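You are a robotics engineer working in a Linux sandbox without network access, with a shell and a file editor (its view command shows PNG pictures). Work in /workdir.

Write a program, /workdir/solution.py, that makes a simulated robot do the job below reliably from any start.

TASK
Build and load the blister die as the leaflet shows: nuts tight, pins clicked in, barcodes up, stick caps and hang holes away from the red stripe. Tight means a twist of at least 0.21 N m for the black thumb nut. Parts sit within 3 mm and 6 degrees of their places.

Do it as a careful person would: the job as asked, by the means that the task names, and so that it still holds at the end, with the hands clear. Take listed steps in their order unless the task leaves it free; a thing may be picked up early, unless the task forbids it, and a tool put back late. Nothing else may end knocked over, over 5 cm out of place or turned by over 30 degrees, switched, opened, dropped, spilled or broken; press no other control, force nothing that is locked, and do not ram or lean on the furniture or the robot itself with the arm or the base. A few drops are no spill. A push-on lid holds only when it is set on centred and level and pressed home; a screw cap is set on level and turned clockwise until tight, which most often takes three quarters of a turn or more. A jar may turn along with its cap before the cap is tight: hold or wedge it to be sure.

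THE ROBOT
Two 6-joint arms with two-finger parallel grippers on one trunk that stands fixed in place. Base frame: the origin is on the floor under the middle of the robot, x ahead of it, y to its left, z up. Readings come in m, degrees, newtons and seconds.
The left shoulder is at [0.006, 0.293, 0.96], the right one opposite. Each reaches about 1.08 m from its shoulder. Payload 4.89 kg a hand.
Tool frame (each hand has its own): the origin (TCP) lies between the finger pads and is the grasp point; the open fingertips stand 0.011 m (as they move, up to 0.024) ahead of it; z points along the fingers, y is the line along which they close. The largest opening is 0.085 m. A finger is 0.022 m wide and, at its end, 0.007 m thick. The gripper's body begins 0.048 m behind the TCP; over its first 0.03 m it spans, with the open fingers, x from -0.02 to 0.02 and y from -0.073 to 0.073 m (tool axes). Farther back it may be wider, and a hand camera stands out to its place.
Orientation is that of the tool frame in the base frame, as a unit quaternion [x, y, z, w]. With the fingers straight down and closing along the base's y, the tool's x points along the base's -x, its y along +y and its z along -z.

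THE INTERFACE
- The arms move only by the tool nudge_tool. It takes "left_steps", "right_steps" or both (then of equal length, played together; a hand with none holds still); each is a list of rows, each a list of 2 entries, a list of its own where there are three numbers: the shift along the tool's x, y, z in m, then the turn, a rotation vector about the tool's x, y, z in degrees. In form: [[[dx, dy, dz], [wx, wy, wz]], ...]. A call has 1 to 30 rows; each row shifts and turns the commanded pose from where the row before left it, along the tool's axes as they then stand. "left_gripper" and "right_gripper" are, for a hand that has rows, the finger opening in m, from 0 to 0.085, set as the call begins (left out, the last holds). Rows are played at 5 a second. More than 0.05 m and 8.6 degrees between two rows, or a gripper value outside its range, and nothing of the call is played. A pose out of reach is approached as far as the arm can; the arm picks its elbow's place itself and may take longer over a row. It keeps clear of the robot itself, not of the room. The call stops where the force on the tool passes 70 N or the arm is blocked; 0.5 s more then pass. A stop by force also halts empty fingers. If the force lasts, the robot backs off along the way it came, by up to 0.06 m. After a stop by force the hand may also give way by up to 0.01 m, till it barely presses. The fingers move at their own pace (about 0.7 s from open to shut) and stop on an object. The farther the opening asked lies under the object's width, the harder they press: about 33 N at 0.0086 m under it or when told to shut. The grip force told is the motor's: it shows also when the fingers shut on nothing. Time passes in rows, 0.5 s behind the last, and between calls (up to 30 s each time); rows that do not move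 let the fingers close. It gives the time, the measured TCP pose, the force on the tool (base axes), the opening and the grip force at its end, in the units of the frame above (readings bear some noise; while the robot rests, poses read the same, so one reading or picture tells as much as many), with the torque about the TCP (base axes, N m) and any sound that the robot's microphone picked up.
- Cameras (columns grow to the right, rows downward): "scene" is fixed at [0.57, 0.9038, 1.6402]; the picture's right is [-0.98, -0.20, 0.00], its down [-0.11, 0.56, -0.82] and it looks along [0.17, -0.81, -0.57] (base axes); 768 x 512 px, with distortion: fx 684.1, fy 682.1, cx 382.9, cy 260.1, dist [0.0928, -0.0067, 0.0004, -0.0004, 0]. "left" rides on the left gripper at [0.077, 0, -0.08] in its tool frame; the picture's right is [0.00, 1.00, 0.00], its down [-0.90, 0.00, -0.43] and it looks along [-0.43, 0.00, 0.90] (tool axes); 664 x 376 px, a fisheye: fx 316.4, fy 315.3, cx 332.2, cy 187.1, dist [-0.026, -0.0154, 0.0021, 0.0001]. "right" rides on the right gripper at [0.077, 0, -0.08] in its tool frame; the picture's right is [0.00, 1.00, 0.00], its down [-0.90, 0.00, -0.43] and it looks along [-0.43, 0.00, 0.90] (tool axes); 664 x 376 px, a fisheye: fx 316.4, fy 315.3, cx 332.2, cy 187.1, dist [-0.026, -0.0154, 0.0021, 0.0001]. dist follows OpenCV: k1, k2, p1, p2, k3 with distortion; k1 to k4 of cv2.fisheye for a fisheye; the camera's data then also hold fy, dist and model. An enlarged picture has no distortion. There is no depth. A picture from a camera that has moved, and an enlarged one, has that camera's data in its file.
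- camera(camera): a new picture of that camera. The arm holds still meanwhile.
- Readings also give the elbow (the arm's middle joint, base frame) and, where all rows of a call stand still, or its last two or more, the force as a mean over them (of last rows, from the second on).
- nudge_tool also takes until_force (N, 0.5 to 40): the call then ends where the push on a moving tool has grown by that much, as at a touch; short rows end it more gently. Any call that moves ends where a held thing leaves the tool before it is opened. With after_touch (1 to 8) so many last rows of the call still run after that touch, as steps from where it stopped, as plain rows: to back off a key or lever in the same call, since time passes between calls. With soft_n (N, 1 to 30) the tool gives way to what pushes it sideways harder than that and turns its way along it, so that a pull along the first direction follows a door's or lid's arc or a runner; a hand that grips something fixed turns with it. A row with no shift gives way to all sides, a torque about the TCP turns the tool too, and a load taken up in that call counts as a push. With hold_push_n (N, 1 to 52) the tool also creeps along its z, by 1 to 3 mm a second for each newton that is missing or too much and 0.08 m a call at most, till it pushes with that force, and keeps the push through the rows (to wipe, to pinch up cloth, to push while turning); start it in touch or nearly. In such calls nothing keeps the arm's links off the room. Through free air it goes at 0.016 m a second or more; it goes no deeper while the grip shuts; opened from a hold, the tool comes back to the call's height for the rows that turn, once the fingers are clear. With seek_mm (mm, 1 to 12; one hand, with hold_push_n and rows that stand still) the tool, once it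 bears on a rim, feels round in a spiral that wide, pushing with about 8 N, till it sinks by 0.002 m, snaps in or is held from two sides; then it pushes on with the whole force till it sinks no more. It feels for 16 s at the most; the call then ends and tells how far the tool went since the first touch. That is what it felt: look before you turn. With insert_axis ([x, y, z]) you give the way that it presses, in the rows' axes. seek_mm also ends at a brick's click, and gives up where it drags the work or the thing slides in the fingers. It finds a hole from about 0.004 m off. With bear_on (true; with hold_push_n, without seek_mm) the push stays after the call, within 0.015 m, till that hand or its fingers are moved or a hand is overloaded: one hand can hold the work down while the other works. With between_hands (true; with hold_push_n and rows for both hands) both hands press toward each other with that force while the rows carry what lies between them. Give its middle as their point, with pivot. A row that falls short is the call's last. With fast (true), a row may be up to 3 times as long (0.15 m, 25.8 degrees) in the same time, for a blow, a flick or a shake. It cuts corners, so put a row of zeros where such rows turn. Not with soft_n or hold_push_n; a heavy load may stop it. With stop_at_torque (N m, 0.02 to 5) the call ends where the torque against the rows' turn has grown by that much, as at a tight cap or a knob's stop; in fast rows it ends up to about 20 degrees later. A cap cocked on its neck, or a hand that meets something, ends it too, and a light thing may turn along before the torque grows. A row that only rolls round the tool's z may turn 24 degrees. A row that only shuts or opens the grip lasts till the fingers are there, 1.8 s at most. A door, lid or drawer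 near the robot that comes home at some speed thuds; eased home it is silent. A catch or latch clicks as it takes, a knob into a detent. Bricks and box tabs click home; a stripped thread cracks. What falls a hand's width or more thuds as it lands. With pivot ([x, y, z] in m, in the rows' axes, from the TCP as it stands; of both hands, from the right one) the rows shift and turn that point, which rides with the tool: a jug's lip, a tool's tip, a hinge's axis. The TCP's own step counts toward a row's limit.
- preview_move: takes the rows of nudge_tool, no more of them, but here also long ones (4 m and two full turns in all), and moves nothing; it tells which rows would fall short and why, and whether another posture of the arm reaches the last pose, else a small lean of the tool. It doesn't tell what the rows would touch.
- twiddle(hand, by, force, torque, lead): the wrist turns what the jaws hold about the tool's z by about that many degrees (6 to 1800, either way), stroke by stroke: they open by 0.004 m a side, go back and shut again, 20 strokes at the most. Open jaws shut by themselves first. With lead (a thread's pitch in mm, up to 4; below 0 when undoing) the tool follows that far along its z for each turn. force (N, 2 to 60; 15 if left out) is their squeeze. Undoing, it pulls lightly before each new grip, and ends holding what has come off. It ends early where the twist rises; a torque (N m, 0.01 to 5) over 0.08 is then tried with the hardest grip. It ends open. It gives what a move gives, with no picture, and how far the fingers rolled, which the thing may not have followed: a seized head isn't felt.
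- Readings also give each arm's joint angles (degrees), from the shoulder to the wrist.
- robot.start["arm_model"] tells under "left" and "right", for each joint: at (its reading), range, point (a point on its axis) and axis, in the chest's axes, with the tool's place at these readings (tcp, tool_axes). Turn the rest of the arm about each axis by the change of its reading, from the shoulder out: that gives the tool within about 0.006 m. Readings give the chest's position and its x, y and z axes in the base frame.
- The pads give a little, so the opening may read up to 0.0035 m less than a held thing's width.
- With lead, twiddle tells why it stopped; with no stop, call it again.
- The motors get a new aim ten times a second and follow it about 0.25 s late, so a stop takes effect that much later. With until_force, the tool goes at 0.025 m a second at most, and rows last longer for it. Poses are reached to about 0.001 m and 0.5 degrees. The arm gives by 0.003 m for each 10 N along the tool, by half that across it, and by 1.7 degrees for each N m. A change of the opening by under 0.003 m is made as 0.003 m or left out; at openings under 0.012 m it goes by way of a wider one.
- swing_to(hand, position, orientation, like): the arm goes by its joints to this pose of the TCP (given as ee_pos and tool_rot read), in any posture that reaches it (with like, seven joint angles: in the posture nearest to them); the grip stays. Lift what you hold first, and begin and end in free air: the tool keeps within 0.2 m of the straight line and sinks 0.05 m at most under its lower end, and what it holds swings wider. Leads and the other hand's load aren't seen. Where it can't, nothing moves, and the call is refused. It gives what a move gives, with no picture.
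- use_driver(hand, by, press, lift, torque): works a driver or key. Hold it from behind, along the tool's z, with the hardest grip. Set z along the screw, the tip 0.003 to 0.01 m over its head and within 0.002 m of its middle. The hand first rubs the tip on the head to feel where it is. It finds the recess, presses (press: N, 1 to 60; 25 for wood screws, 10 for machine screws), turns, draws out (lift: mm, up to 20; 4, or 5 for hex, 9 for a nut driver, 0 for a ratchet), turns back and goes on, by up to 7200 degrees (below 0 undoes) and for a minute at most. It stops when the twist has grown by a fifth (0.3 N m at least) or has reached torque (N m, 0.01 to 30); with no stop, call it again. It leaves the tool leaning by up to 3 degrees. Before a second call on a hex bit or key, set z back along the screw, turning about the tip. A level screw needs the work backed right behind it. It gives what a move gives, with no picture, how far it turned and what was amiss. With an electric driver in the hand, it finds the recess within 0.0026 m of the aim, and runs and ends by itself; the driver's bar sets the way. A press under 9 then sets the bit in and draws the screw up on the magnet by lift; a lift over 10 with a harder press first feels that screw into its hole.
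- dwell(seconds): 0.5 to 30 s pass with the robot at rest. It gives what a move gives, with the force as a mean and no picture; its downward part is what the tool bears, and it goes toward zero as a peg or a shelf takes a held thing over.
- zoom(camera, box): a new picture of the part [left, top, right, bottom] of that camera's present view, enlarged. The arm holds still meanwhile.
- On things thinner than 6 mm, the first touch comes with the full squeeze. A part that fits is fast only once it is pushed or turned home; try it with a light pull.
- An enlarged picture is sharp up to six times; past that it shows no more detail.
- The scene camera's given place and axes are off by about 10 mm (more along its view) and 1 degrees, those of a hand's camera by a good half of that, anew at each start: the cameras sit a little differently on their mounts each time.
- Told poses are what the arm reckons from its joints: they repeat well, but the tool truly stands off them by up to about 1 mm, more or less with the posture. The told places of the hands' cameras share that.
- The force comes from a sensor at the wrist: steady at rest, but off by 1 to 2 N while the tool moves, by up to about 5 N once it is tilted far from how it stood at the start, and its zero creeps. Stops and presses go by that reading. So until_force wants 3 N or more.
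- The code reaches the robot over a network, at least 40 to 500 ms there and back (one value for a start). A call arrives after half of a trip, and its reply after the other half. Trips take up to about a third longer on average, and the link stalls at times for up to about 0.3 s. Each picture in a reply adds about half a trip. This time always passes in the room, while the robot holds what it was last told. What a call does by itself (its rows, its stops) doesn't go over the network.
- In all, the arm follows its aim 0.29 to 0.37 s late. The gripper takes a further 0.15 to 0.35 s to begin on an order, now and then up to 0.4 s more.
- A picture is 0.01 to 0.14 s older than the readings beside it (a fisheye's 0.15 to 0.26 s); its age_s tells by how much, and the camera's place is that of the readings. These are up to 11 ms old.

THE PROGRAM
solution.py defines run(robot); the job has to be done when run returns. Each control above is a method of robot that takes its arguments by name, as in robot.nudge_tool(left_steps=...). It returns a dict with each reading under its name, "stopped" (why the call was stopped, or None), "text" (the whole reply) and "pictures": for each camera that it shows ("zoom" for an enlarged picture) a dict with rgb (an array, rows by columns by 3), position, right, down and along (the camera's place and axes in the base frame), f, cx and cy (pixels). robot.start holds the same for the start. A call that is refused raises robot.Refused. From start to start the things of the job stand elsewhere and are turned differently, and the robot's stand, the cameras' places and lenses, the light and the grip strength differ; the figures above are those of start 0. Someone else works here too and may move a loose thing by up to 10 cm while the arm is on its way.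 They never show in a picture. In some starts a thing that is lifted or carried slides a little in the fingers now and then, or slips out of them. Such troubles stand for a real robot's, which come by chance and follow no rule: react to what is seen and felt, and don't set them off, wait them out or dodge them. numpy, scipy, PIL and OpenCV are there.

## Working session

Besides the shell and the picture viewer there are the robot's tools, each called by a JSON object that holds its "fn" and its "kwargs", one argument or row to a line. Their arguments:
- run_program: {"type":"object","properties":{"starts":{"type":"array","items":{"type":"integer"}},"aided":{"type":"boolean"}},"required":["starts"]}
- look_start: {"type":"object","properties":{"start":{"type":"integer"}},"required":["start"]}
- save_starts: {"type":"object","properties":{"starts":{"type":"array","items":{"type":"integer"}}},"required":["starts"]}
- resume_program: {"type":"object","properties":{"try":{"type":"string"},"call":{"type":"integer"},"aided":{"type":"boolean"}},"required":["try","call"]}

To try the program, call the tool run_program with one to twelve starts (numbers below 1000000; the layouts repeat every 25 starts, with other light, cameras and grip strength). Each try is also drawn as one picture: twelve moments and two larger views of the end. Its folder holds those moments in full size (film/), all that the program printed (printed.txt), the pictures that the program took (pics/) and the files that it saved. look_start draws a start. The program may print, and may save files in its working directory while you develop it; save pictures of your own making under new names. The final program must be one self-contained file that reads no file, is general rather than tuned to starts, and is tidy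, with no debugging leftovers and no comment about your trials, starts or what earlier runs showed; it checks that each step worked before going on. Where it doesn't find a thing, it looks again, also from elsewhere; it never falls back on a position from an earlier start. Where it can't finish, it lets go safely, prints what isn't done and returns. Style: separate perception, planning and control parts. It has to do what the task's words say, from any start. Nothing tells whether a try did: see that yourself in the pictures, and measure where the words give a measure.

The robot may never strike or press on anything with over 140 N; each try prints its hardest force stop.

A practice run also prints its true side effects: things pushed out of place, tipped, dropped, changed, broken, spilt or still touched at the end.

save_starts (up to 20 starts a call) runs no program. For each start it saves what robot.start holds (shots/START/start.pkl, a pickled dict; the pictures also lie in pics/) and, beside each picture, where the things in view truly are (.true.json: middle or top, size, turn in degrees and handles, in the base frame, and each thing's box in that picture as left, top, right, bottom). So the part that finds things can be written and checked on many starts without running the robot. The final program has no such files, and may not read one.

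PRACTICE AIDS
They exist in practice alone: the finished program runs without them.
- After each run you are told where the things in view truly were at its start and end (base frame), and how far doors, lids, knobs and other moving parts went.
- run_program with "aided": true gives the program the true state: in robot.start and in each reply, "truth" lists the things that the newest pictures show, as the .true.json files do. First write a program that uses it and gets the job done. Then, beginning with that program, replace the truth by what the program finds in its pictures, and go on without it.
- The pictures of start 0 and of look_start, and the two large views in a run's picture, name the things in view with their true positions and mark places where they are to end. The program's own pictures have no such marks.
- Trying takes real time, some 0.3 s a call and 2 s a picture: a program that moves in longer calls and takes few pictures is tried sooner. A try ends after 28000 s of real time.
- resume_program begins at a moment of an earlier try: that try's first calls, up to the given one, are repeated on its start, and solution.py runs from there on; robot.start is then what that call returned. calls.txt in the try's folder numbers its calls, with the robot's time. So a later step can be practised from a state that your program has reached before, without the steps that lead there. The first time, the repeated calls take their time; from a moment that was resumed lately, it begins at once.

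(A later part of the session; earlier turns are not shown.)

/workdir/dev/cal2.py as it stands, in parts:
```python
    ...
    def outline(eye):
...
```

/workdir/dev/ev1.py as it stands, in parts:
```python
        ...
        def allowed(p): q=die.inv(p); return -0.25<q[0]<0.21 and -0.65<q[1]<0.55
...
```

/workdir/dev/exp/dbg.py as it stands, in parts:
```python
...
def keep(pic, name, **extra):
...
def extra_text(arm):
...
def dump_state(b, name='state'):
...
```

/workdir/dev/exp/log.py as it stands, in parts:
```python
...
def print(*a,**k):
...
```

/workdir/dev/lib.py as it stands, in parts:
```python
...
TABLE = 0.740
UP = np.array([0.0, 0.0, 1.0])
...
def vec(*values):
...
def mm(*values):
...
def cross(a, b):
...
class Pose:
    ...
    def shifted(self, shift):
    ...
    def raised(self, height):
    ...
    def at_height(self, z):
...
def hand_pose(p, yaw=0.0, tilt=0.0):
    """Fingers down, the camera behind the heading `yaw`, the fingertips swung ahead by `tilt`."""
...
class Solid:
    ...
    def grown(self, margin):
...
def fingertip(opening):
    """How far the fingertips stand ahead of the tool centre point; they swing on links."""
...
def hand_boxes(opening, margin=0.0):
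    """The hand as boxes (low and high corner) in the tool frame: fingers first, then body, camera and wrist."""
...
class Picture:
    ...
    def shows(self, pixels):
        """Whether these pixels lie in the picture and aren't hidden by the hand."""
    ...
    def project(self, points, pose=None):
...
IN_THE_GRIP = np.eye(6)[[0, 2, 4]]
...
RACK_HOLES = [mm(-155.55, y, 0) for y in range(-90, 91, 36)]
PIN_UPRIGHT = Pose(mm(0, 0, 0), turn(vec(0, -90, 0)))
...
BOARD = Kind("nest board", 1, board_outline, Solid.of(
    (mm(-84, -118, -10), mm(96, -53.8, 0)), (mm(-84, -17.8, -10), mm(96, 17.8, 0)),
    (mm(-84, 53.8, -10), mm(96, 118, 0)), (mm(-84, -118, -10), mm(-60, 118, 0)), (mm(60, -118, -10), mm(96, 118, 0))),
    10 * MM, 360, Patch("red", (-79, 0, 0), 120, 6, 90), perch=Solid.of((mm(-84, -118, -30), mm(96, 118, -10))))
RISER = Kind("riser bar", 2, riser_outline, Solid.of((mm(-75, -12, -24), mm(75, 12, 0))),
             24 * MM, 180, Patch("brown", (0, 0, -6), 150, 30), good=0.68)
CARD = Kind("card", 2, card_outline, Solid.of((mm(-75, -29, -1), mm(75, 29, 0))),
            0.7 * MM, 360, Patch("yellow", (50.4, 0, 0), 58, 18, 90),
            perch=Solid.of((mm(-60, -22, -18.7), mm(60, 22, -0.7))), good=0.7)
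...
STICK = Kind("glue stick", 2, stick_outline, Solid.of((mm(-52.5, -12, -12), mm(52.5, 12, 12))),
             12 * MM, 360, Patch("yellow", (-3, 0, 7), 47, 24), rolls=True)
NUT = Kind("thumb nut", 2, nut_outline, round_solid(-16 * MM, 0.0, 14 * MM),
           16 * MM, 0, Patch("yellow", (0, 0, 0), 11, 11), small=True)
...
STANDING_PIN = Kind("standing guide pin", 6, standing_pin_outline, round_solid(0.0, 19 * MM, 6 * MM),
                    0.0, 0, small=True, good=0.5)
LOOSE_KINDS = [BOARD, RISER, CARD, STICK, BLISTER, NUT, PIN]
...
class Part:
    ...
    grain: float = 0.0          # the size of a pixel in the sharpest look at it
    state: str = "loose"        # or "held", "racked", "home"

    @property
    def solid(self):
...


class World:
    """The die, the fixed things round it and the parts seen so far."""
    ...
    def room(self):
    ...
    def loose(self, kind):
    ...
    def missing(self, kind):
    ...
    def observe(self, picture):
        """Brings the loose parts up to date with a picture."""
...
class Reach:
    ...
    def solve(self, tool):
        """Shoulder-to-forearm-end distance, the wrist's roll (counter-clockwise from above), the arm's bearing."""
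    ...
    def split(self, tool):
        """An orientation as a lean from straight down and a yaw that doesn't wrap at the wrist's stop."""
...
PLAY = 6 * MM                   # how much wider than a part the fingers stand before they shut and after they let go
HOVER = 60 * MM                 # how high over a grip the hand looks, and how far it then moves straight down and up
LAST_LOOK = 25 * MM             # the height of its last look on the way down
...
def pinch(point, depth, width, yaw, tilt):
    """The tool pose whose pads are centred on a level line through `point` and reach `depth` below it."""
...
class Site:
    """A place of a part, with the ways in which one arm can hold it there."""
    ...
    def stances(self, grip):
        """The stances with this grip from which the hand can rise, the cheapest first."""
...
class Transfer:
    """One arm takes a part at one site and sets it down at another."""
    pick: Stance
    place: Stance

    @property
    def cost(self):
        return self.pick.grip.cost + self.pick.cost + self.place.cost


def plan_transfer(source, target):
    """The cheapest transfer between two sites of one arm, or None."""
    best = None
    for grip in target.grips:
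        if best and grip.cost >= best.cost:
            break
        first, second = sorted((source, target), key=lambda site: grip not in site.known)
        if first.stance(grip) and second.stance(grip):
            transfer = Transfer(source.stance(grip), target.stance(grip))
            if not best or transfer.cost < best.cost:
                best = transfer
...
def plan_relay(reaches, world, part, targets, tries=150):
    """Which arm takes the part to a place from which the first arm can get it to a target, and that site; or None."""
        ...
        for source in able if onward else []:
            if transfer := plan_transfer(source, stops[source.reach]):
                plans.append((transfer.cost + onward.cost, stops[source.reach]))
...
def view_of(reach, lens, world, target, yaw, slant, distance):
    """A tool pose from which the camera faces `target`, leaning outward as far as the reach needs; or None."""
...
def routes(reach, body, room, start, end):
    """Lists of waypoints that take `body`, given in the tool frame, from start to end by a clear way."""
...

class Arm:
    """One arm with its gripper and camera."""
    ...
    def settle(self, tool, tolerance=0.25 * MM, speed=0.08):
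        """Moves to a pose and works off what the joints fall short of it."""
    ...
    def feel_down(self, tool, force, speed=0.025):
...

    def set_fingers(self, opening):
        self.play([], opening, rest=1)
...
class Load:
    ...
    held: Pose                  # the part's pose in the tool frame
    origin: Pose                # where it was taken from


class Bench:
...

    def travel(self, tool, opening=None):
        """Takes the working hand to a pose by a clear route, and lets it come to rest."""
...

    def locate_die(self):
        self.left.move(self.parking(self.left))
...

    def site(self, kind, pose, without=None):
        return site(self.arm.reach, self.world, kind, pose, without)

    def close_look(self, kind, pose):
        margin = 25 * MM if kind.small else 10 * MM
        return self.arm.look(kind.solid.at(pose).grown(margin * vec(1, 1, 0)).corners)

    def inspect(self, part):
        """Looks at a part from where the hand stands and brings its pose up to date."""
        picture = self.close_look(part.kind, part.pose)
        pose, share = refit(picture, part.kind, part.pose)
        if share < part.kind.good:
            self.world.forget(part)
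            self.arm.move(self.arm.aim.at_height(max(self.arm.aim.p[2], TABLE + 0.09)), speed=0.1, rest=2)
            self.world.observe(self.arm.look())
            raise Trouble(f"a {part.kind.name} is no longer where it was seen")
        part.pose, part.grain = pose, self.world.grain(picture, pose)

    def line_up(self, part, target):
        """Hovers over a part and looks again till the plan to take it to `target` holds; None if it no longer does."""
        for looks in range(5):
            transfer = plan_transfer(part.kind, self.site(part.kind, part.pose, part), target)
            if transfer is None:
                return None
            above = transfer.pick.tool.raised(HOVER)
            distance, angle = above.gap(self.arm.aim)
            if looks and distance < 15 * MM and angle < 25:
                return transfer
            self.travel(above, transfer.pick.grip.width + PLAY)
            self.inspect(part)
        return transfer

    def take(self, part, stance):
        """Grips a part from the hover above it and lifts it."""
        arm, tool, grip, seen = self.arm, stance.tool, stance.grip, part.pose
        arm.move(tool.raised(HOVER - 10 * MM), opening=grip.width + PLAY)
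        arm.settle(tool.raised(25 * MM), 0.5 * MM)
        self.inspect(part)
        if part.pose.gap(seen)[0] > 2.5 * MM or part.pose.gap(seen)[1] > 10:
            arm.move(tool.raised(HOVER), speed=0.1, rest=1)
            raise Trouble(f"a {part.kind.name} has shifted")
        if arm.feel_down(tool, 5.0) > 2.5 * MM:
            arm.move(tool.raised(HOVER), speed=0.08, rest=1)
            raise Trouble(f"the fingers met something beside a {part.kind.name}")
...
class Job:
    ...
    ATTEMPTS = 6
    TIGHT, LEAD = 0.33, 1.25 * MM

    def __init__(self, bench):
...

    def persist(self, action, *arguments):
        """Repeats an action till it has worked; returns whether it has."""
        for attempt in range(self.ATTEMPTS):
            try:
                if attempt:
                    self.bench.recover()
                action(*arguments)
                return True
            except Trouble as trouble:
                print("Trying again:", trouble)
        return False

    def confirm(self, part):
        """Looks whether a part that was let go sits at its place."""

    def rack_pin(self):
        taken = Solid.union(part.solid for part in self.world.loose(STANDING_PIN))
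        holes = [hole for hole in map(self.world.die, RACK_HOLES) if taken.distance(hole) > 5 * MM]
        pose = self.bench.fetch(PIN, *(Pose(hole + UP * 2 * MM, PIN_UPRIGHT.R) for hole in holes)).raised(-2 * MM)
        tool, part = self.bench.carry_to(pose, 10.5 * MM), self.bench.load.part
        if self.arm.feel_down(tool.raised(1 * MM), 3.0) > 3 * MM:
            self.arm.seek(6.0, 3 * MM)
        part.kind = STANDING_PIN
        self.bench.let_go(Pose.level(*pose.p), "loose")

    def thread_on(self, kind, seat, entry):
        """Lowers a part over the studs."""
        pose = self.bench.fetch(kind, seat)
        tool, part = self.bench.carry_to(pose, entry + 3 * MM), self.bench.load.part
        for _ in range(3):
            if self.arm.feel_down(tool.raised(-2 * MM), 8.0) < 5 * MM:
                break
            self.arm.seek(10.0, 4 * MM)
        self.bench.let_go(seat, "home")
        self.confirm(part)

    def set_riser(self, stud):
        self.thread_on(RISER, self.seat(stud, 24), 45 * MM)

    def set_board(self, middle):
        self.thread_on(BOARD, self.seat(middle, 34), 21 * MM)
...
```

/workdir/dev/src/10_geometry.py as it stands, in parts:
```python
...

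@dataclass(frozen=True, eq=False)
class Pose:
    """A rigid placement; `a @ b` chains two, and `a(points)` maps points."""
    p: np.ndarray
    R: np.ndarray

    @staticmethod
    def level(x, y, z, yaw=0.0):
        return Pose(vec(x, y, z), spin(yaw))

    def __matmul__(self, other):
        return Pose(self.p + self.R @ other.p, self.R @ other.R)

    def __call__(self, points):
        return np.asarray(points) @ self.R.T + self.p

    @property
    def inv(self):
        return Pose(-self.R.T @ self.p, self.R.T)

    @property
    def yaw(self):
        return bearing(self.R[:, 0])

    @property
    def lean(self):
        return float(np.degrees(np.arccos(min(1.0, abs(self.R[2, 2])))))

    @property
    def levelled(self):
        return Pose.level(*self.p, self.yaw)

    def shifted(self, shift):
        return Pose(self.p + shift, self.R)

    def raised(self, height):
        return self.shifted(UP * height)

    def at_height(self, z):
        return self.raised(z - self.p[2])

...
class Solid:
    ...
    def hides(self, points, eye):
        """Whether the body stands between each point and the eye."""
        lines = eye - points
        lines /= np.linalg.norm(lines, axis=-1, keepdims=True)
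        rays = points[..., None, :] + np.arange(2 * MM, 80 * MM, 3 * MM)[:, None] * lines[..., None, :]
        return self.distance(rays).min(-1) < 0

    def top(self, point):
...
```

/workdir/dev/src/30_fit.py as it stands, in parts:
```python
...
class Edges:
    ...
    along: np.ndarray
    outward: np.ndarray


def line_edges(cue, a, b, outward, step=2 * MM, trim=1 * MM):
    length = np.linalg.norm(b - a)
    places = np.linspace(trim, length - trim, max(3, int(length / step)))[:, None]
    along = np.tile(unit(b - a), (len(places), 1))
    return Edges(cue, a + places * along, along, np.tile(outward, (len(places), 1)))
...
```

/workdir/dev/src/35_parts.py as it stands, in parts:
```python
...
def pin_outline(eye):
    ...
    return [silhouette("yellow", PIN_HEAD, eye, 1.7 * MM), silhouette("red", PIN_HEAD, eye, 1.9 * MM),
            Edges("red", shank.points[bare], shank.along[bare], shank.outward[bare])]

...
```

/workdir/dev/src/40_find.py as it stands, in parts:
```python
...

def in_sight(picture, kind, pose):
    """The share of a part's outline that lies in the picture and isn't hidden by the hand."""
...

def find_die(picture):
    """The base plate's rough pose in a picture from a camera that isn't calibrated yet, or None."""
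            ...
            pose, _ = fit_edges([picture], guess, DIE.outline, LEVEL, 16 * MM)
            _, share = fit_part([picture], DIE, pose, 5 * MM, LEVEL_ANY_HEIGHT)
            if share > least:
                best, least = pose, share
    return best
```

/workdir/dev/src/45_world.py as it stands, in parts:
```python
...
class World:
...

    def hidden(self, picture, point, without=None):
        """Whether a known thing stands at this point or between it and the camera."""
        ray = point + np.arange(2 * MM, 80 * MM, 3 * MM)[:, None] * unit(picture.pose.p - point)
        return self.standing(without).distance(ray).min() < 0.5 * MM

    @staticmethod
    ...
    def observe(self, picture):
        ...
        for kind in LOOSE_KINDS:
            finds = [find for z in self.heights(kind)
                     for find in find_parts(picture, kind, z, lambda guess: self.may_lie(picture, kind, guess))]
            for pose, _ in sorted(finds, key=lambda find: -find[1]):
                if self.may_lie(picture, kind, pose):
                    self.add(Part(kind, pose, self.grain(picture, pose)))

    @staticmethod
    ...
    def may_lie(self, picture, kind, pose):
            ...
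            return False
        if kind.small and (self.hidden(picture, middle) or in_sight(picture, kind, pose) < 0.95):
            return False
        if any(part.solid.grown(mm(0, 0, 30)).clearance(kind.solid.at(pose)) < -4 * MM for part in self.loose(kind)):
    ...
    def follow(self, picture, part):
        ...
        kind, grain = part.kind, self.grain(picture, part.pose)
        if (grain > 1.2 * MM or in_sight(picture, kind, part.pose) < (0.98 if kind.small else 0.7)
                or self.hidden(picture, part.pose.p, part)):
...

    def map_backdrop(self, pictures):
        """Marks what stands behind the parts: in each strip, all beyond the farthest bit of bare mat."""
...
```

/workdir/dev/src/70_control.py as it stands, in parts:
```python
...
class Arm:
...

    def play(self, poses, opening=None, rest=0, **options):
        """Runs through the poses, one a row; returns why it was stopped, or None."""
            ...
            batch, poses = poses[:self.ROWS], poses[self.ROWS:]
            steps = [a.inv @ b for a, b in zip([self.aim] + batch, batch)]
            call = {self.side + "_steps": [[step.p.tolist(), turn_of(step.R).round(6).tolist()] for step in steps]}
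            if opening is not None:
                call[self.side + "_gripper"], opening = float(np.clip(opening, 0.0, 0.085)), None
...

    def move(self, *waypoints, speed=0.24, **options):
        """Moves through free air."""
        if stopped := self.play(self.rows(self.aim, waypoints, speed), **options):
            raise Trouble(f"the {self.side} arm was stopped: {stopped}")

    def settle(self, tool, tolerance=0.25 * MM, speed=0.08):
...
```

```bash
cd /workdir/dev; python3 - <<'EOF'
import re
def sub(path, old, new, n=1):
    s=open(path).read(); assert s.count(old)>=1, (path, old[:60]); assert n!=1 or s.count(old)==1, (path,'many',old[:60]); open(path,'w').write(s.replace(old,new))
sub('src/10_geometry.py','''        """Whether the body stands between each point and the eye."""
        lines = eye - points
        lines /= np.linalg.norm(lines, axis=-1, keepdims=True)
        rays = points[..., None, :] + np.arange(2 * MM, 80 * MM, 3 * MM)[:, None] * lines[..., None, :]
        return self.distance(rays).min(-1) < 0
''','''        """Whether the body stands between each point, bar its first 2 mm of the way, and the eye."""
        lines = eye - points
        lines /= np.linalg.norm(lines, axis=-1, keepdims=True)
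        starts = np.einsum("bij,...bi->...bj", self.axes, points[..., None, :] - self.middles)
        ways = np.einsum("bij,...i->...bj", self.axes, lines) + 1e-12
        crossings = np.stack([(side * self.halves - starts) / ways for side in (-1, 1)])
        return (crossings.max(0).min(-1) > np.maximum(crossings.min(0).max(-1), 2 * MM)).any(-1)
''')
sub('src/30_fit.py','''    outward: np.ndarray


def line_edges''','''    outward: np.ndarray

    def only(self, kept):
        return Edges(self.cue, self.points[kept], self.along[kept], self.outward[kept])


def line_edges''')
sub('src/35_parts.py','''            Edges("red", shank.points[bare], shank.along[bare], shank.outward[bare])]''','''            shank.only(bare)]''')
s=open('src/40_find.py').read()
a=s.index('def in_sight('); b=s.index('def find_die(')
s=s[:a]+'''@dataclass
class Fit:
    pose: Pose
    share: float                # of the outline in sight, how much was found
    sight: float                # of the whole outline, how much is in sight

    @property
    def merit(self):
        return self.share * min(1.0, self.sight / 0.55)


def uncovered(outline, cover):
    """An outline without what `cover`, given in the part's frame, hides of it."""
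    return lambda eye: [edges.only(~cover.hides(edges.points, eye)) for edges in outline(eye)]


def in_sight(picture, kind, pose, cover=Solid.of()):
    """The share of a part's outline that lies in the picture and is hidden neither by the hand nor by `cover`."""
    points = pose(np.concatenate([edges.points for edges in kind.outline(pose.inv(picture.pose.p))]))
    return (picture.shows(picture.project(points)) & ~cover.hides(points, picture.pose.p)).mean()


def fit_part(picture, kind, pose, search, freedom=LEVEL, cover=Solid.of()):
    """Fits a part near `pose`."""
    if kind.period == 0:
        freedom = freedom[freedom[:, 5] == 0]
    pose, share = fit_edges([picture], pose, uncovered(kind.outline, cover.at(pose.inv)), freedom, search)
    return Fit(pose, share, in_sight(picture, kind, pose, cover))


def find_parts(picture, kind, z, allowed):
    """The fits of all parts of a kind that lie level at height `z` and at `allowed` places."""
    found = []
    for guesses in (patch_guesses if kind.patch else rectangle_guesses)(picture, kind, z):
        guesses = [guess for guess in guesses if allowed(guess)]
        if guesses and all(fit.pose.gap(guess)[0] > 7 * MM for fit in found for guess in guesses):
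            fits = [fit_part(picture, kind, guess, (3 if kind.small else 8) * MM) for guess in guesses]
            best = max(fits, key=lambda fit: fit.merit)
            if best.merit > kind.good:
                found.append(best)
    return found


'''+s[b:]
s=s.replace('''            _, share = fit_part([picture], DIE, pose, 5 * MM, LEVEL_ANY_HEIGHT)
            if share > least:
                best, least = pose, share''','''            merit = fit_part(picture, DIE, pose, 5 * MM, LEVEL_ANY_HEIGHT).merit
            if merit > least:
                best, least = pose, merit''')
open('src/40_find.py','w').write(s)

sub('src/45_world.py','''    def hidden(self, picture, point, without=None):
        """Whether a known thing stands at this point or between it and the camera."""
        ray = point + np.arange(2 * MM, 80 * MM, 3 * MM)[:, None] * unit(picture.pose.p - point)
        return self.standing(without).distance(ray).min() < 0.5 * MM
''','''    def refit(self, picture, part, freedom=LEVEL):
        """Fits a part near where it was last seen; a pin may turn out to lie the other way round."""
        opaque = [other.solid for other in self.parts
                  if other is not part and other.state != "held" and other.kind is not BLISTER]
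        cover = Solid.union(self.fixtures + opaque).near(part.pose.p, 0.2)
        guesses = [part.pose] + [part.pose @ Pose.level(17 * MM, 0, 0, 180)] * (part.kind is PIN)
        search = (4 if part.kind.small else 6) * MM
        fits = [fit_part(picture, part.kind, guess, search, freedom, cover) for guess in guesses]
        return max(fits, key=lambda fit: fit.merit)
''')
sub('src/45_world.py','''            finds = [find for z in self.heights(kind)
                     for find in find_parts(picture, kind, z, lambda guess: self.may_lie(picture, kind, guess))]
            for pose, _ in sorted(finds, key=lambda find: -find[1]):
                if self.may_lie(picture, kind, pose):
                    self.add(Part(kind, pose, self.grain(picture, pose)))
''','''            fits = [fit for z in self.heights(kind)
                    for fit in find_parts(picture, kind, z, lambda guess: self.may_lie(picture, kind, guess))]
            for fit in sorted(fits, key=lambda fit: -fit.merit):
                if self.may_lie(picture, kind, fit.pose):
                    self.add(Part(kind, fit.pose, self.grain(picture, fit.pose)))
''')
sub('src/45_world.py','''        if kind.small and (self.hidden(picture, middle) or in_sight(picture, kind, pose) < 0.95):
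''','''        if kind.small and (self.standing().hides(middle, picture.pose.p) or in_sight(picture, kind, pose) < 0.95):
''')
s=open('src/45_world.py').read()
a=s.index('        if (grain > 1.2 * MM or in_sight'); b=s.index('    def map_backdrop')
s=s[:a]+'''        if grain > 1.2 * MM or in_sight(picture, kind, part.pose) < (0.98 if kind.small else 0.7):
            return
        fit = self.refit(picture, part)
        if fit.sight < 0.7:
            return
        if fit.share > kind.good:
            if grain < 1.3 * part.grain or fit.pose.gap(part.pose)[0] > 4 * grain + 2 * MM:
                part.pose, part.grain = fit.pose, grain
        elif grain < 1.3 * part.grain or fit.share < 0.4:
            self.forget(part)

'''+s[b:]
open('src/45_world.py','w').write(s)

# control
sub('src/70_control.py','''    def play(self, poses, opening=None, rest=0, **options):''','''    def steps(self, poses):
        """The rows that lead from the present aim through these poses, as a call's argument."""
        steps = [a.inv @ b for a, b in zip([self.aim] + poses, poses)]
        return {self.side + "_steps": [[step.p.tolist(), turn_of(step.R).round(6).tolist()] for step in steps]}

    def play(self, poses, opening=None, rest=0, **options):''')
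sub('src/70_control.py','''            steps = [a.inv @ b for a, b in zip([self.aim] + batch, batch)]
            call = {self.side + "_steps": [[step.p.tolist(), turn_of(step.R).round(6).tolist()] for step in steps]}
''','''            call = self.steps(batch)
''')
sub('src/70_control.py','''    def move(self, *waypoints, speed=0.24, **options):
        """Moves through free air."""
        if stopped := self.play(self.rows(self.aim, waypoints, speed), **options):
            raise Trouble(f"the {self.side} arm was stopped: {stopped}")
''','''    def can_follow(self, waypoints):
        """Whether the robot finds this way within its reach."""
        rows = self.rows(self.aim, waypoints, 1.0)
        rows = rows[::-1 - len(rows) // (self.ROWS + 1)][::-1]
        return not rows or self.robot.preview_move(**self.steps(rows))["every row is in reach"]

    def move(self, *waypoints, speed=0.24, **options):
        """Moves through free air."""
        if stopped := self.play(self.rows(self.aim, waypoints, speed), **options):
            raise Trouble(f"the {self.side} arm was {stopped}")
        distance, angle = self.pose.gap(self.aim)
        if distance > 10 * MM or angle > 6:
            self.aim = self.pose
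            raise Trouble(f"the {self.side} arm fell short of its aim")
''')
EOF
grep -o "every row is in reach[^,]*" -r /workdir/runs/019_start25/*.txt | head -3; python3 - <<'EOF'
import pickle
r=pickle.load(open('/workdir/runs/019_start25/prev.pkl','rb'))
seen=set()
for x in r:
    t=x[-1]
    k=t[:40]
    if k not in seen and len(seen)<6: seen.add(k); print(x[:5],repr(t[:400]))
EOF
```

```text
/workdir/runs/019_start25/printed.txt:every row is in reach'
(0.65, -0.39, 80, -160, 5) 'every row is in reach'
(0.65, -0.39, 80, -60, 7) "right hand would fall short: row 7 (row 7: the arm would meet the robot's body; short by 0.118 m and 1.0 degrees; no clear posture reaches the last pose from here; it does with the tool turned by [1.0, -2.0, 15.0] degrees about the base axes)"
(0.65, -0.39, 70, -80, 7) "right hand would fall short: row 6, 7 (row 6: the arm would meet the robot's body; short by 0.005 m and 3.0 degrees; no clear posture reaches the last pose from here; it does with the tool turned by [1.0, -5.0, 14.0] degrees about the base axes)"
(0.75, -0.29, 70, 140, 5) 'right hand would fall short: row 4 (row 4: joint 3 at its end (1 is at the shoulder); short by 0.003 m and 3.0 degrees; another posture of the arm reaches the last pose)'
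```

```bash
cd /workdir/dev; python3 - <<'EOF'
def sub(path, old, new, n=1):
    s=open(path).read(); assert s.count(old)>=1, (path, old[:60]); assert n!=1 or s.count(old)==1, (path,'many',old[:60]); open(path,'w').write(s.replace(old,new))
sub('src/70_control.py','''return not rows or self.robot.preview_move(**self.steps(rows))["every row is in reach"]''','''return not rows or "every row is in reach" in self.robot.preview_move(**self.steps(rows))["text"]''')
sub('src/70_control.py','''    def set_fingers(self, opening):''','''    def rise(self, height):
        """Goes straight up, slowly at first, as far as the arm gets."""
        self.move(self.aim.raised(min(height, 15 * MM)), speed=0.05)
        self.play(self.rows(self.aim, [self.aim.raised(max(0.0, height - 15 * MM))], 0.12), rest=2)
        self.aim = self.aim if self.pose.gap(self.aim)[0] < 10 * MM else self.pose

    def set_fingers(self, opening):''')
s=open('src/75_handling.py').read()
a=s.index('    def travel(self'); b=s.index('    def locate_die')
s=s[:a]+'''    def try_travel(self, tool, opening=None, beyond=()):
        """Takes the working hand to a pose by a clear route that can go on to those `beyond`, if there is one."""
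        arm = self.arm
        body = [Solid.of(*hand_boxes(max(arm.opening, opening or 0)))]
        body += [self.load.part.kind.solid.at(self.load.held)] if self.load else []
        for waypoints in islice(routes(arm.reach, Solid.union(body), self.world.room(), arm.aim, tool), 5):
            if arm.can_follow([*waypoints, *beyond]):
                arm.move(*waypoints, opening=opening, rest=2)
                return True
        return False

    def travel(self, tool, opening=None):
        if not self.try_travel(tool, opening):
            raise Trouble("there is no clear way for the hand")

    def look_at(self, target, yaw=0, slant=-10, distance=0.34):
        """A wide picture of a place on the table; None if the working arm can't get one."""
        tool = view_of(self.arm.reach, self.arm.lens, self.world, target, yaw, slant, distance)
        return self.arm.look() if tool and self.try_travel(tool, 0.085) else None

'''+s[b:]
a=s.index('    def site(self')
s=s[:a]+'''    def close_look(self, kind, pose):
        margin = 25 * MM if kind.small else 10 * MM
        return self.arm.look(kind.solid.at(pose).grown(margin * vec(1, 1, 0)).corners)

    def inspect(self, part):
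        """Brings a part's pose up to date from where the hand stands; returns whether it is still there."""
        picture = self.close_look(part.kind, part.pose)
        fit = self.world.refit(picture, part)
        if fit.sight < 0.4:
            return True
        if fit.share > part.kind.good:
            part.pose, part.grain = fit.pose, self.world.grain(picture, fit.pose)
            return True
        self.miss(part)
        return False

    def miss(self, part):
        """Forgets a part that isn't where it was seen, and looks round that place."""
        self.world.forget(part)
        self.arm.rise(max(0.0, TABLE + 0.09 - self.arm.aim.p[2]))
        self.world.observe(self.arm.look())

    def source(self, part, reach):
        return Site(reach, self.world, part.kind, part.pose, part)

    def line_up(self, part, target):
        """Hovers over a part and looks again till the plan to take it to `target` holds; None if it no longer does."""
        for looks in range(5):
            transfer = plan_transfer(self.source(part, target.reach), target, part.failed)
            if transfer is None:
                return None
            above = transfer.pick.tool.raised(HOVER)
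            distance, angle = above.gap(self.arm.aim)
            if looks and distance < 15 * MM and angle < 25:
                return transfer.pick
            if not self.try_travel(above, transfer.pick.grip.width + PLAY, [transfer.pick.tool]):
                part.failed.append(transfer.pick.grip)
                return None
            if not self.inspect(part):
                return None
        return None

    def take(self, part, target):
        """Takes a part in a grip that gets it to `target`; returns False if it has to be planned anew."""
        self.use(self.right if target.reach is self.right.reach else self.left)
        stance = self.line_up(part, target)
        if stance is None:
            return False
        arm, tool, grip, seen = self.arm, stance.tool, stance.grip, part.pose
        arm.move(tool.raised(HOVER - 10 * MM), opening=grip.width + PLAY)
        arm.settle(tool.raised(LAST_LOOK), 0.5 * MM)
        if not self.inspect(part):
            return False
        if part.pose.gap(seen)[0] > 2.5 * MM or part.pose.gap(seen)[1] > 10:
            arm.rise(HOVER - LAST_LOOK)
            return False
        part.failed.append(grip)
        self.shut_on(part, stance)
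        held = arm.pose.inv @ stance.pose.raised((arm.pose.p[2] - tool.p[2]) * grip.grounded)
        held = replace(grip.tool.inv, p=held.p * vec(1, 0, 1) + grip.tool.inv.p * vec(0, 1, 0))
        self.load, part.state = Load(part, grip, held, stance.pose, target), "held"
        arm.rise(HOVER)
        return True

    def shut_on(self, part, stance):
        arm, grip = self.arm, stance.grip
        lowest = stance.tool.raised(-1.5 * MM * grip.grounded)
        arm.feel_down(lowest, 5.0)
        if arm.pose.p[2] > stance.tool.p[2] + 2.5 * MM:
            raise Trouble(f"the fingers met something beside a {part.kind.name}")
        arm.set_fingers(grip.shut)
        if not arm.holding or grip.exact and abs(arm.opening - grip.width) > 4 * MM:
            arm.set_fingers(grip.width + PLAY)
            self.miss(part)
            raise Trouble(f"the fingers didn't shut on a {part.kind.name} as they should")

    def let_go(self, pose, state):
        """Opens the fingers, notes the part at `pose` and rises to the hover above it."""
        part = self.load.part
        self.arm.set_fingers(self.load.grip.width + PLAY)
        part.pose, part.state, self.load = pose, state, None
        self.arm.rise(HOVER)
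        return part

    def fetch(self, kind, *goals):
        """Gets a part into the right hand so that it can be set at one of the goals."""
        for _ in range(8):
            if not self.world.loose(kind):
                self.search(kind)
            targets = [Site(self.right.reach, self.world, kind, goal, exact=True) for goal in goals]
            errand = plan_errand([self.right.reach, self.left.reach], self.world, kind, targets)
            if errand is None:
                raise OutOfReach(f"no {kind.name} can be reached")
            if self.take(*errand):
                if errand[1] in targets:
                    return
                self.lay_down()
        raise Trouble(f"no {kind.name} could be taken")

    def check_load(self):
        """Makes sure that the part is still in the fingers, and looks how it sits there."""
        if not self.arm.holding:
            raise Trouble(f"a {self.load.part.kind.name} has slipped out of the fingers")

    def carry(self, height):
        """Brings the load to `height` over its target; returns its pose there and the tool's."""
        load = self.load
        for stance in islice(load.target.stances(load.grip), 5):
            if self.try_travel(stance.tool.raised(height + 15 * MM), beyond=[stance.tool]):
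                self.check_load()
                tool = stance.pose @ load.held.inv
                self.arm.settle(tool.raised(height))
                return stance.pose, tool
        raise Trouble(f"there is no clear way for a {load.part.kind.name}")

    def lay_down(self):
        pose, tool = self.carry(25 * MM)
        self.arm.feel_down(tool, 4.0)
        self.let_go(pose.levelled, "loose").failed.clear()

    def recover(self):
        """After trouble: frees the hand, and puts back what it still holds or notes where it was lost."""
        arm, load = self.arm, self.load
        arm.play([], rest=2)
        if load and not arm.holding:
            load.part.pose, self.load = arm.pose @ load.held, None
            self.world.forget(load.part)
        arm.rise(max(0.0, min(HOVER, TABLE + 0.13 - arm.aim.p[2])))
        if self.load:
            load.target = Site(arm.reach, self.world, load.part.kind, load.origin.levelled)
            failed = list(load.part.failed)
            self.lay_down()
            load.part.failed = failed
'''
s=s.replace('''    origin: Pose                # where it was taken from
''','''    origin: Pose                # where it was taken from
    target: Site
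''')
open('src/75_handling.py','w').write(s)
sub('src/70_control.py','''class Arm:''','''class OutOfReach(Trouble):
    """No attempt can succeed while things lie as they do."""


class Arm:''')
sub('src/45_world.py','''    state: str = "loose"        # or "held", "racked", "home"
''','''    state: str = "loose"        # or "held" or "home"
    failed: list = field(default_factory=list)      # the grips that were tried on it in vain
''')
sub('src/55_grips.py','''def plan_transfer(source, target):
    """The cheapest transfer between two sites of one arm, or None."""
    best = None
    for grip in target.grips:
        if best and grip.cost >= best.cost:
            break
        first, second = sorted((source, target), key=lambda site: grip not in site.known)
        if first.stance(grip) and second.stance(grip):
            transfer = Transfer(source.stance(grip), target.stance(grip))
''','''def plan_transfer(source, target, failed=()):
    """The cheapest transfer between two sites of one arm, or None; grips that have failed cost more."""
    best = None
    for grip in target.grips:
        if best and grip.cost >= best.cost:
            break
        first, second = sorted((source, target), key=lambda site: grip not in site.known)
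        if first.stance(grip) and second.stance(grip):
            pick, place = source.stance(grip), target.stance(grip)
            transfer = Transfer(pick, place, grip.cost + pick.cost + place.cost + failed.count(grip))
''')
sub('src/55_grips.py','''    place: Stance

    @property
    def cost(self):
        return self.pick.grip.cost + self.pick.cost + self.place.cost
''','''    place: Stance
    cost: float
''')
sub('src/57_relay.py','''plan_transfer(source, stops[source.reach]):''','''plan_transfer(source, stops[source.reach], part.failed):''')
open('src/57_relay.py','a').write('''

def plan_errand(reaches, world, kind, targets):
    """Which part of a kind to take next and where to: one of the targets, or a stop on the way. None if none can go.

    The easiest goes first, but for pins beside the rack, which get hard to reach as it fills."""
    direct = {}
    for part in world.loose(kind):
        source = Site(reaches[0], world, kind, part.pose, part)
        transfers = ((plan_transfer(source, target, part.failed), target) for target in targets)
        direct[part] = next(((transfer.cost, target) for transfer, target in transfers if transfer), (np.inf, None))

    def rank(part):
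        from_rack = np.linalg.norm(world.die(RACK_HOLES) - part.pose.p, axis=1).min()
        return not (kind is PIN and from_rack < 90 * MM), direct[part][0]

    for part in sorted(direct, key=rank):
        if target := direct[part][1] or plan_relay(reaches, world, part, targets):
            return part, target
    return None
''')
s=open('src/80_job.py').read()
a=s.index('    def persist(self')
s=s[:a]+'''    def persist(self, action, *arguments):
        """Repeats an action till it has worked; returns whether it has."""
        for attempt in range(self.ATTEMPTS):
            try:
                if attempt:
                    self.bench.recover()
                action(*arguments)
                return True
            except OutOfReach as trouble:
                print("Giving up:", trouble)
                break
            except Trouble as trouble:
                print("Trying again:", trouble)
        return False

    def confirm(self, part):
        """Looks whether a part that was let go sits at its place."""

    def find_hole(self, tool, entry, inside, force):
        """Lowers the load from `entry` above a pose; till it gets within `inside` of it, tries a little beside it."""
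        across = tool.R[:, 1]
        ahead = cross(across, UP)
        for x, y in self.PROBES:
            aim = tool.shifted((x * ahead + y * across) * MM)
            if x or y:
                self.arm.move(self.arm.aim.at_height(tool.p[2] + entry), speed=0.05)
                self.arm.settle(aim.raised(entry))
            if self.arm.feel_down(aim, force) < inside:
                return
        raise Trouble(f"a {self.bench.load.part.kind.name} doesn't find its hole")

    def rack_pin(self):
        taken = Solid.union(part.solid for part in self.world.loose(STANDING_PIN))
        holes = [hole for hole in map(self.world.die, RACK_HOLES) if taken.distance(hole) > 5 * MM]
        self.bench.fetch(PIN, *(Pose(hole + UP * 3.5 * MM, PIN_UPRIGHT.R) for hole in holes))
        pose, tool = self.bench.carry(7 * MM)
        self.find_hole(tool, 7 * MM, 2 * MM, 4.0)
        self.bench.load.part.kind = STANDING_PIN
        pin = self.bench.let_go(Pose.level(*pose.raised(-3.5 * MM).p), "loose")
        pin.failed.clear()
        self.confirm(pin)

    def thread_on(self, kind, seat, entry):
        """Lowers a part over the studs."""
        self.bench.fetch(kind, seat)
        _, tool = self.bench.carry(entry + 3 * MM)
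        for _ in range(3):
            if self.arm.feel_down(tool.raised(-2 * MM), 8.0) < 5 * MM:
                return self.confirm(self.bench.let_go(seat, "home"))
            self.arm.seek(10.0, 4 * MM)
        raise Trouble(f"a {kind.name} doesn't go over the studs")

    def set_riser(self, stud):
        self.thread_on(RISER, self.seat(stud, 24), 45 * MM)

    def set_board(self, middle):
        self.thread_on(BOARD, self.seat(middle, 34), 21 * MM)

    def screw_on_nut(self, stud):
        self.bench.fetch(NUT, self.seat(stud, 61))
        _, tool = self.bench.carry(3 * MM)
        if self.arm.feel_down(tool.raised(-6 * MM), 5.0) > 4.5 * MM:
            self.arm.seek(6.0, 3 * MM)
        nut = self.bench.let_go(self.seat(stud, 57.6), "home")
        self.tighten(nut, self.seat(stud, 50))
        self.confirm(nut)

    def tighten(self, nut, seat):
        """Runs a nut down in long, light strokes, then draws it up in small steps with a hard grip."""
        arm, wide, light, hard = self.arm, 34 * MM, 25 * MM, 16 * MM
        grip = pinch(mm(0, 0, -8), 4.5 * MM, 28 * MM, 0, 0)
        tool = nut.pose @ grip
        self.bench.travel(tool.raised(HOVER), wide)
        arm.settle(tool.raised(17 * MM))
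        arm.feel_down(tool, 5.0)
        lowest = (seat @ grip).p[2]
        for stroke in range(16):
            self.regrip(wide, light, 150)
            sink = min(self.LEAD * 300 / 360, arm.aim.p[2] - lowest)
            if (arm.roll(300, sink, stop_at_torque=0.08) or stroke > 11) and self.draw_up(self.regrip(wide, hard, 100)):
                break
        else:
            raise Trouble("a thumb nut doesn't get tight")
        arm.set_fingers(wide)
        nut.pose = seat
        arm.rise(HOVER)

    def regrip(self, wide, shut, roll):
        """Opens, turns the wrist back to this roll and shuts again; returns the twist read with open fingers."""
        self.arm.set_fingers(wide)
        self.arm.roll(self.arm.reach.solve(self.arm.aim)[1] - roll, rest=4)
        idle = self.arm.twist
        self.arm.set_fingers(shut)
        return idle

    def draw_up(self, idle):
        """Turns on in small steps till the readings add up to a twist well over that of a tight nut."""
        excess = 0.0
        for _ in range(40):
            self.arm.roll(3.0, rest=1)
            excess += max(0.0, self.arm.twist - idle - self.TIGHT)
            if excess > 0.2:
                return True
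        return False

    def click_in_pin(self, hole):
        if not self.world.loose(STANDING_PIN):
            self.rack_pin()
        seat = self.seat(hole, 34)
        self.bench.fetch(STANDING_PIN, seat)
        _, tool = self.bench.carry(10.5 * MM)
        self.arm.sounds.clear()
        self.find_hole(tool, 10.5 * MM, 7.2 * MM, 10.0)
        pin = self.bench.let_go(seat, "home")
        self.press_home(pin)
        self.confirm(pin)

    def press_home(self, pin):
        """Presses on a pin's top with the shut fingertips."""
        arm = self.arm
        tool = hand_pose(pin.pose.p + UP * (19 * MM + fingertip(0.0)), arm.reach.split(arm.aim)[1])
        arm.move(tool.raised(30 * MM), opening=0.0, speed=0.1, rest=3)
        arm.settle(tool.raised(10 * MM))
        arm.feel_down(tool.raised(-15 * MM), 35.0)
        arm.move(arm.aim.at_height(tool.p[2] + 20 * MM), speed=0.05)
        arm.move(tool.raised(HOVER), opening=30 * MM, speed=0.1, rest=2)

    def lay_in(self, kind, seat, clear, drop):
        """Lowers a light part from `clear` above its seat and lets it go from `drop` above it."""
        self.bench.fetch(kind, seat.raised(drop))
        _, tool = self.bench.carry(clear - drop)
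        self.arm.feel_down(tool, 3.0)
        self.confirm(self.bench.let_go(seat, "home"))

    def load_blister(self, nest):
        self.lay_in(BLISTER, self.seat(nest, 35), 34 * MM, 4.5 * MM)

    def load_stick(self, nest):
        self.lay_in(STICK, self.seat(nest, 16.5), 40 * MM, 24 * MM)

    def load_card(self, nest):
        self.lay_in(CARD, self.seat(nest, 35.8), 22 * MM, 4.5 * MM)


def run(robot):
    bench = Bench(robot)
    job = Job(bench)
    bench.survey()
    for _ in range(PIN.count):
        if not job.persist(job.rack_pin):
            break
    for name, method, place in job.steps():
        if not job.persist(method, place):
            print("Not done:", name)
    bench.travel(bench.parking(bench.arm))
'''
s=s.replace('''    TIGHT, LEAD = 0.33, 1.25 * MM
''','''    TIGHT, LEAD = 0.24, 1.25 * MM
    PROBES = [(0, 0), (1.6, 0), (-1.6, 0), (0, 1.6), (0, -1.6), (3.2, 0), (-3.2, 0)]
''')
open('src/80_job.py','w').write(s)
EOF
cat > exp/log.py <<'EOF'

import sys, builtins
_log=open('log.txt','w'); _print=builtins.print; _said=set()
def print(*a,**k):
    _print(*a,**k,file=_log,flush=True)
    if a and isinstance(a[0],str) and a[0].startswith(('Trying','Giving','Not done','Done','!')) and str(a) not in _said:
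        _said.add(str(a)); _print(*[str(x)[:110] for x in a],**k)
def wrap_method(cls,name,before=None,after=None):
    if not hasattr(cls,name): return
    f=getattr(cls,name)
    def g(self,*a,**k):
        if before: before(self,*a,**k)
        r=f(self,*a,**k)
        if after: after(self,r,*a,**k)
        return r
    setattr(cls,name,g)
def _note(self,r,reply):
    ex=[l[:110] for l in extra_text(self) if 'as much as was asked' not in l and 'amount asked' not in l]
    if ex: print(f"    [{reply['time']}] w={self.opening*1000:.1f} g={self.read('finger_force')}",ex)
wrap_method(Arm,'note',after=_note)
def brief(arm,tag,ref):
    d=(arm.pose.p-ref.p)*1000
    print(f"  {tag} t={arm.reply['time']} d={d.round(1)} r={turn_of(arm.pose.R@ref.R.T).round(1)} w={arm.opening*1000:.1f} g={arm.read('finger_force')} F={arm.force}")
REF=[None]
wrap_method(Arm,'feel_down',after=lambda s,r,tool,*a,**k: (REF.__setitem__(0,tool),brief(s,'feel',tool)))
wrap_method(Arm,'seek',after=lambda s,r,*a,**k: brief(s,'seek',REF[0]))
wrap_method(Arm,'can_follow',after=lambda s,r,*a,**k: r or print('  preview says no',s.reply['time']))
def _take0(b,part,stance):
    W=b.world
    print(f"take {part.kind.name} {b.arm.side} t={b.arm.reply['time']} pic={_n[0]} at {(W.die.inv(part.pose.p)*1000).round()} yaw {part.pose.yaw:.0f} lean {stance.tool.lean:.0f} w {stance.grip.width*1000:.1f} cost {stance.grip.cost:.1f}+{stance.cost:.1f}")
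def inhand(b,tag):
    load,kind=b.load,b.load.part.kind; TAG[0]='hand_'+tag
    p=b.close_look(kind,b.arm.aim@load.held); P0=p.tool@load.held; keep(p,f'{_n[0]:03d}_{b.arm.side[0]}_{TAG[0]}',kind=kind.name,pose=(P0.p,P0.R)); TAG[0]='p'
    out=[]
    for fr in (np.eye(6)[[0]],IN_THE_GRIP):
        P,sh=fit_edges([p],P0,kind.outline,fr,4*MM); D=P0.inv@P; out.append(f'x={D.p[0]*1000:.1f} z={D.p[2]*1000:.1f} p={turn_of(D.R)[1]:.1f} ({sh:.2f})')
    print('  inhand',_n[0],f"w={b.arm.opening*1000:.1f} g={b.arm.read('finger_force')}",*out)
wrap_method(Bench,'shut_on',before=_take0)
wrap_method(Bench,'take',after=lambda b,r,*a: inhand(b,'lift') if r else print('  take: plan anew',b.arm.reply['time'],_n[0]))
wrap_method(Bench,'check_load',after=lambda b,r: inhand(b,'over'))
def _confirm(j,part):
    b=j.bench; kind=part.kind; P0=part.pose
    TAG[0]='seen'; p=b.close_look(kind,P0); keep(p,f'{_n[0]:03d}_{b.arm.side[0]}_{TAG[0]}',kind=kind.name,pose=(P0.p,P0.R)); TAG[0]='p'
    out=[]
    for fr in (LEVEL,LEVEL_ANY_HEIGHT):
        f=b.world.refit(p,part,fr); D=P0.inv@f.pose; out.append(f'{(D.p*1000).round(1)} {D.yaw:.1f} ({f.share:.2f} {f.sight:.2f})')
    print('  seen',_n[0],kind.name,*out)
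wrap_method(Job,'confirm',before=_confirm)
TW=[]
wrap_method(Arm,'roll',after=lambda a,r,angle,*x,**k: TW.append(int(round(a.twist*100))) if angle==3.0 else None)
wrap_method(Job,'draw_up',before=lambda j,idle: TW.clear(),after=lambda j,r,idle: print('  draw_up',r,idle,TW,'z',round((j.arm.pose.p[2]-0.752)*1000,1)))
wrap_method(Job,'regrip',after=lambda j,r,*a: print('  regrip',round(j.arm.opening*1000,1),j.arm.read('finger_force'),'z',round((j.arm.pose.p[2]-0.752)*1000,1)))
def _persist(j,r,action,*a):
    dump_state(j.bench,f"t{int(max(j.bench.right.reply['time'],j.bench.left.reply['time'])):04d}")
    print('=',action.__name__,r,j.arm.reply['time'])
wrap_method(Job,'persist',after=_persist)
wrap_method(Bench,'survey',after=lambda b,r: (dump_state(b,'survey'),print('survey',b.world.die.p,{k.name:b.world.missing(k) for k in LOOSE_KINDS if b.world.missing(k)})))
wrap_method(Bench,'search',before=lambda b,k: print('search',k.name,'pic',_n[0]))
wrap_method(Bench,'miss',before=lambda b,p: print('miss',p.kind.name,(b.world.die.inv(p.pose.p)*1000).round(),'pic',_n[0]))
wrap_method(Bench,'lay_down',before=lambda b: print('lay down at',(b.world.die.inv(b.load.target.pose.p)*1000).round()))
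EOF
./build.sh exp/dbg.py exp/log.py; python3 -m pyflakes lib.py 2>/dev/null | head; grep -n "refit\|fit_part\|in_sight\|find_parts" src/*.py | grep -v "def "
```

```text
built 1896 lines
src/40_find.py:94:    return Fit(pose, share, in_sight(picture, kind, pose, cover))
src/40_find.py:103:            fits = [fit_part(picture, kind, guess, (3 if kind.small else 8) * MM) for guess in guesses]
src/40_find.py:116:            merit = fit_part(picture, DIE, pose, 5 * MM, LEVEL_ANY_HEIGHT).merit
src/45_world.py:59:        fits = [fit_part(picture, part.kind, guess, search, freedom, cover) for guess in guesses]
src/45_world.py:75:                    for fit in find_parts(picture, kind, z, lambda guess: self.may_lie(picture, kind, guess))]
src/45_world.py:89:        if kind.small and (self.standing().hides(middle, picture.pose.p) or in_sight(picture, kind, pose) < 0.95):
src/45_world.py:108:        if grain > 1.2 * MM or in_sight(picture, kind, part.pose) < (0.98 if kind.small else 0.7):
src/45_world.py:110:        fit = self.refit(picture, part)
src/75_handling.py:120:        fit = self.world.refit(picture, part)
```

```bash
cd /workdir/dev; cat > t2.py <<'EOF'
from st import *
import time
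W,lens=load_world('/workdir/runs/017_start25/survey.st')
ps=pics_of('/workdir/runs/017_start25',lens)[:25]
W2=World(W.die); t=time.time()
for p in ps: W2.observe(p); p.cache.clear()
print(time.time()-t,{k.name:W2.missing(k) for k in LOOSE_KINDS})
START=pickle.load(open('/workdir/shots/0/start.pkl','rb'))
R=[Reach(START,'right'),Reach(START,'left')]
W2.backdrop=W.backdrop
tg=[Site(R[0],W2,PIN,W2.die@Pose(h+mm(0,0,3.5),PIN_UPRIGHT.R),exact=True) for h in RACK_HOLES]
t=time.time(); e=plan_errand(R,W2,PIN,tg); print(time.time()-t, W2.die.inv(e[0].pose.p), e[1] in tg)
EOF
python3 t2.py
```

```text
8.774381399154663 {'nest board': 0, 'riser bar': 0, 'card': 0, 'glue stick': 0, 'blister': 0, 'thumb nut': 0, 'guide pin': 0}
0.052248477935791016 [-0.1746  0.1657 -0.006 ] True
```

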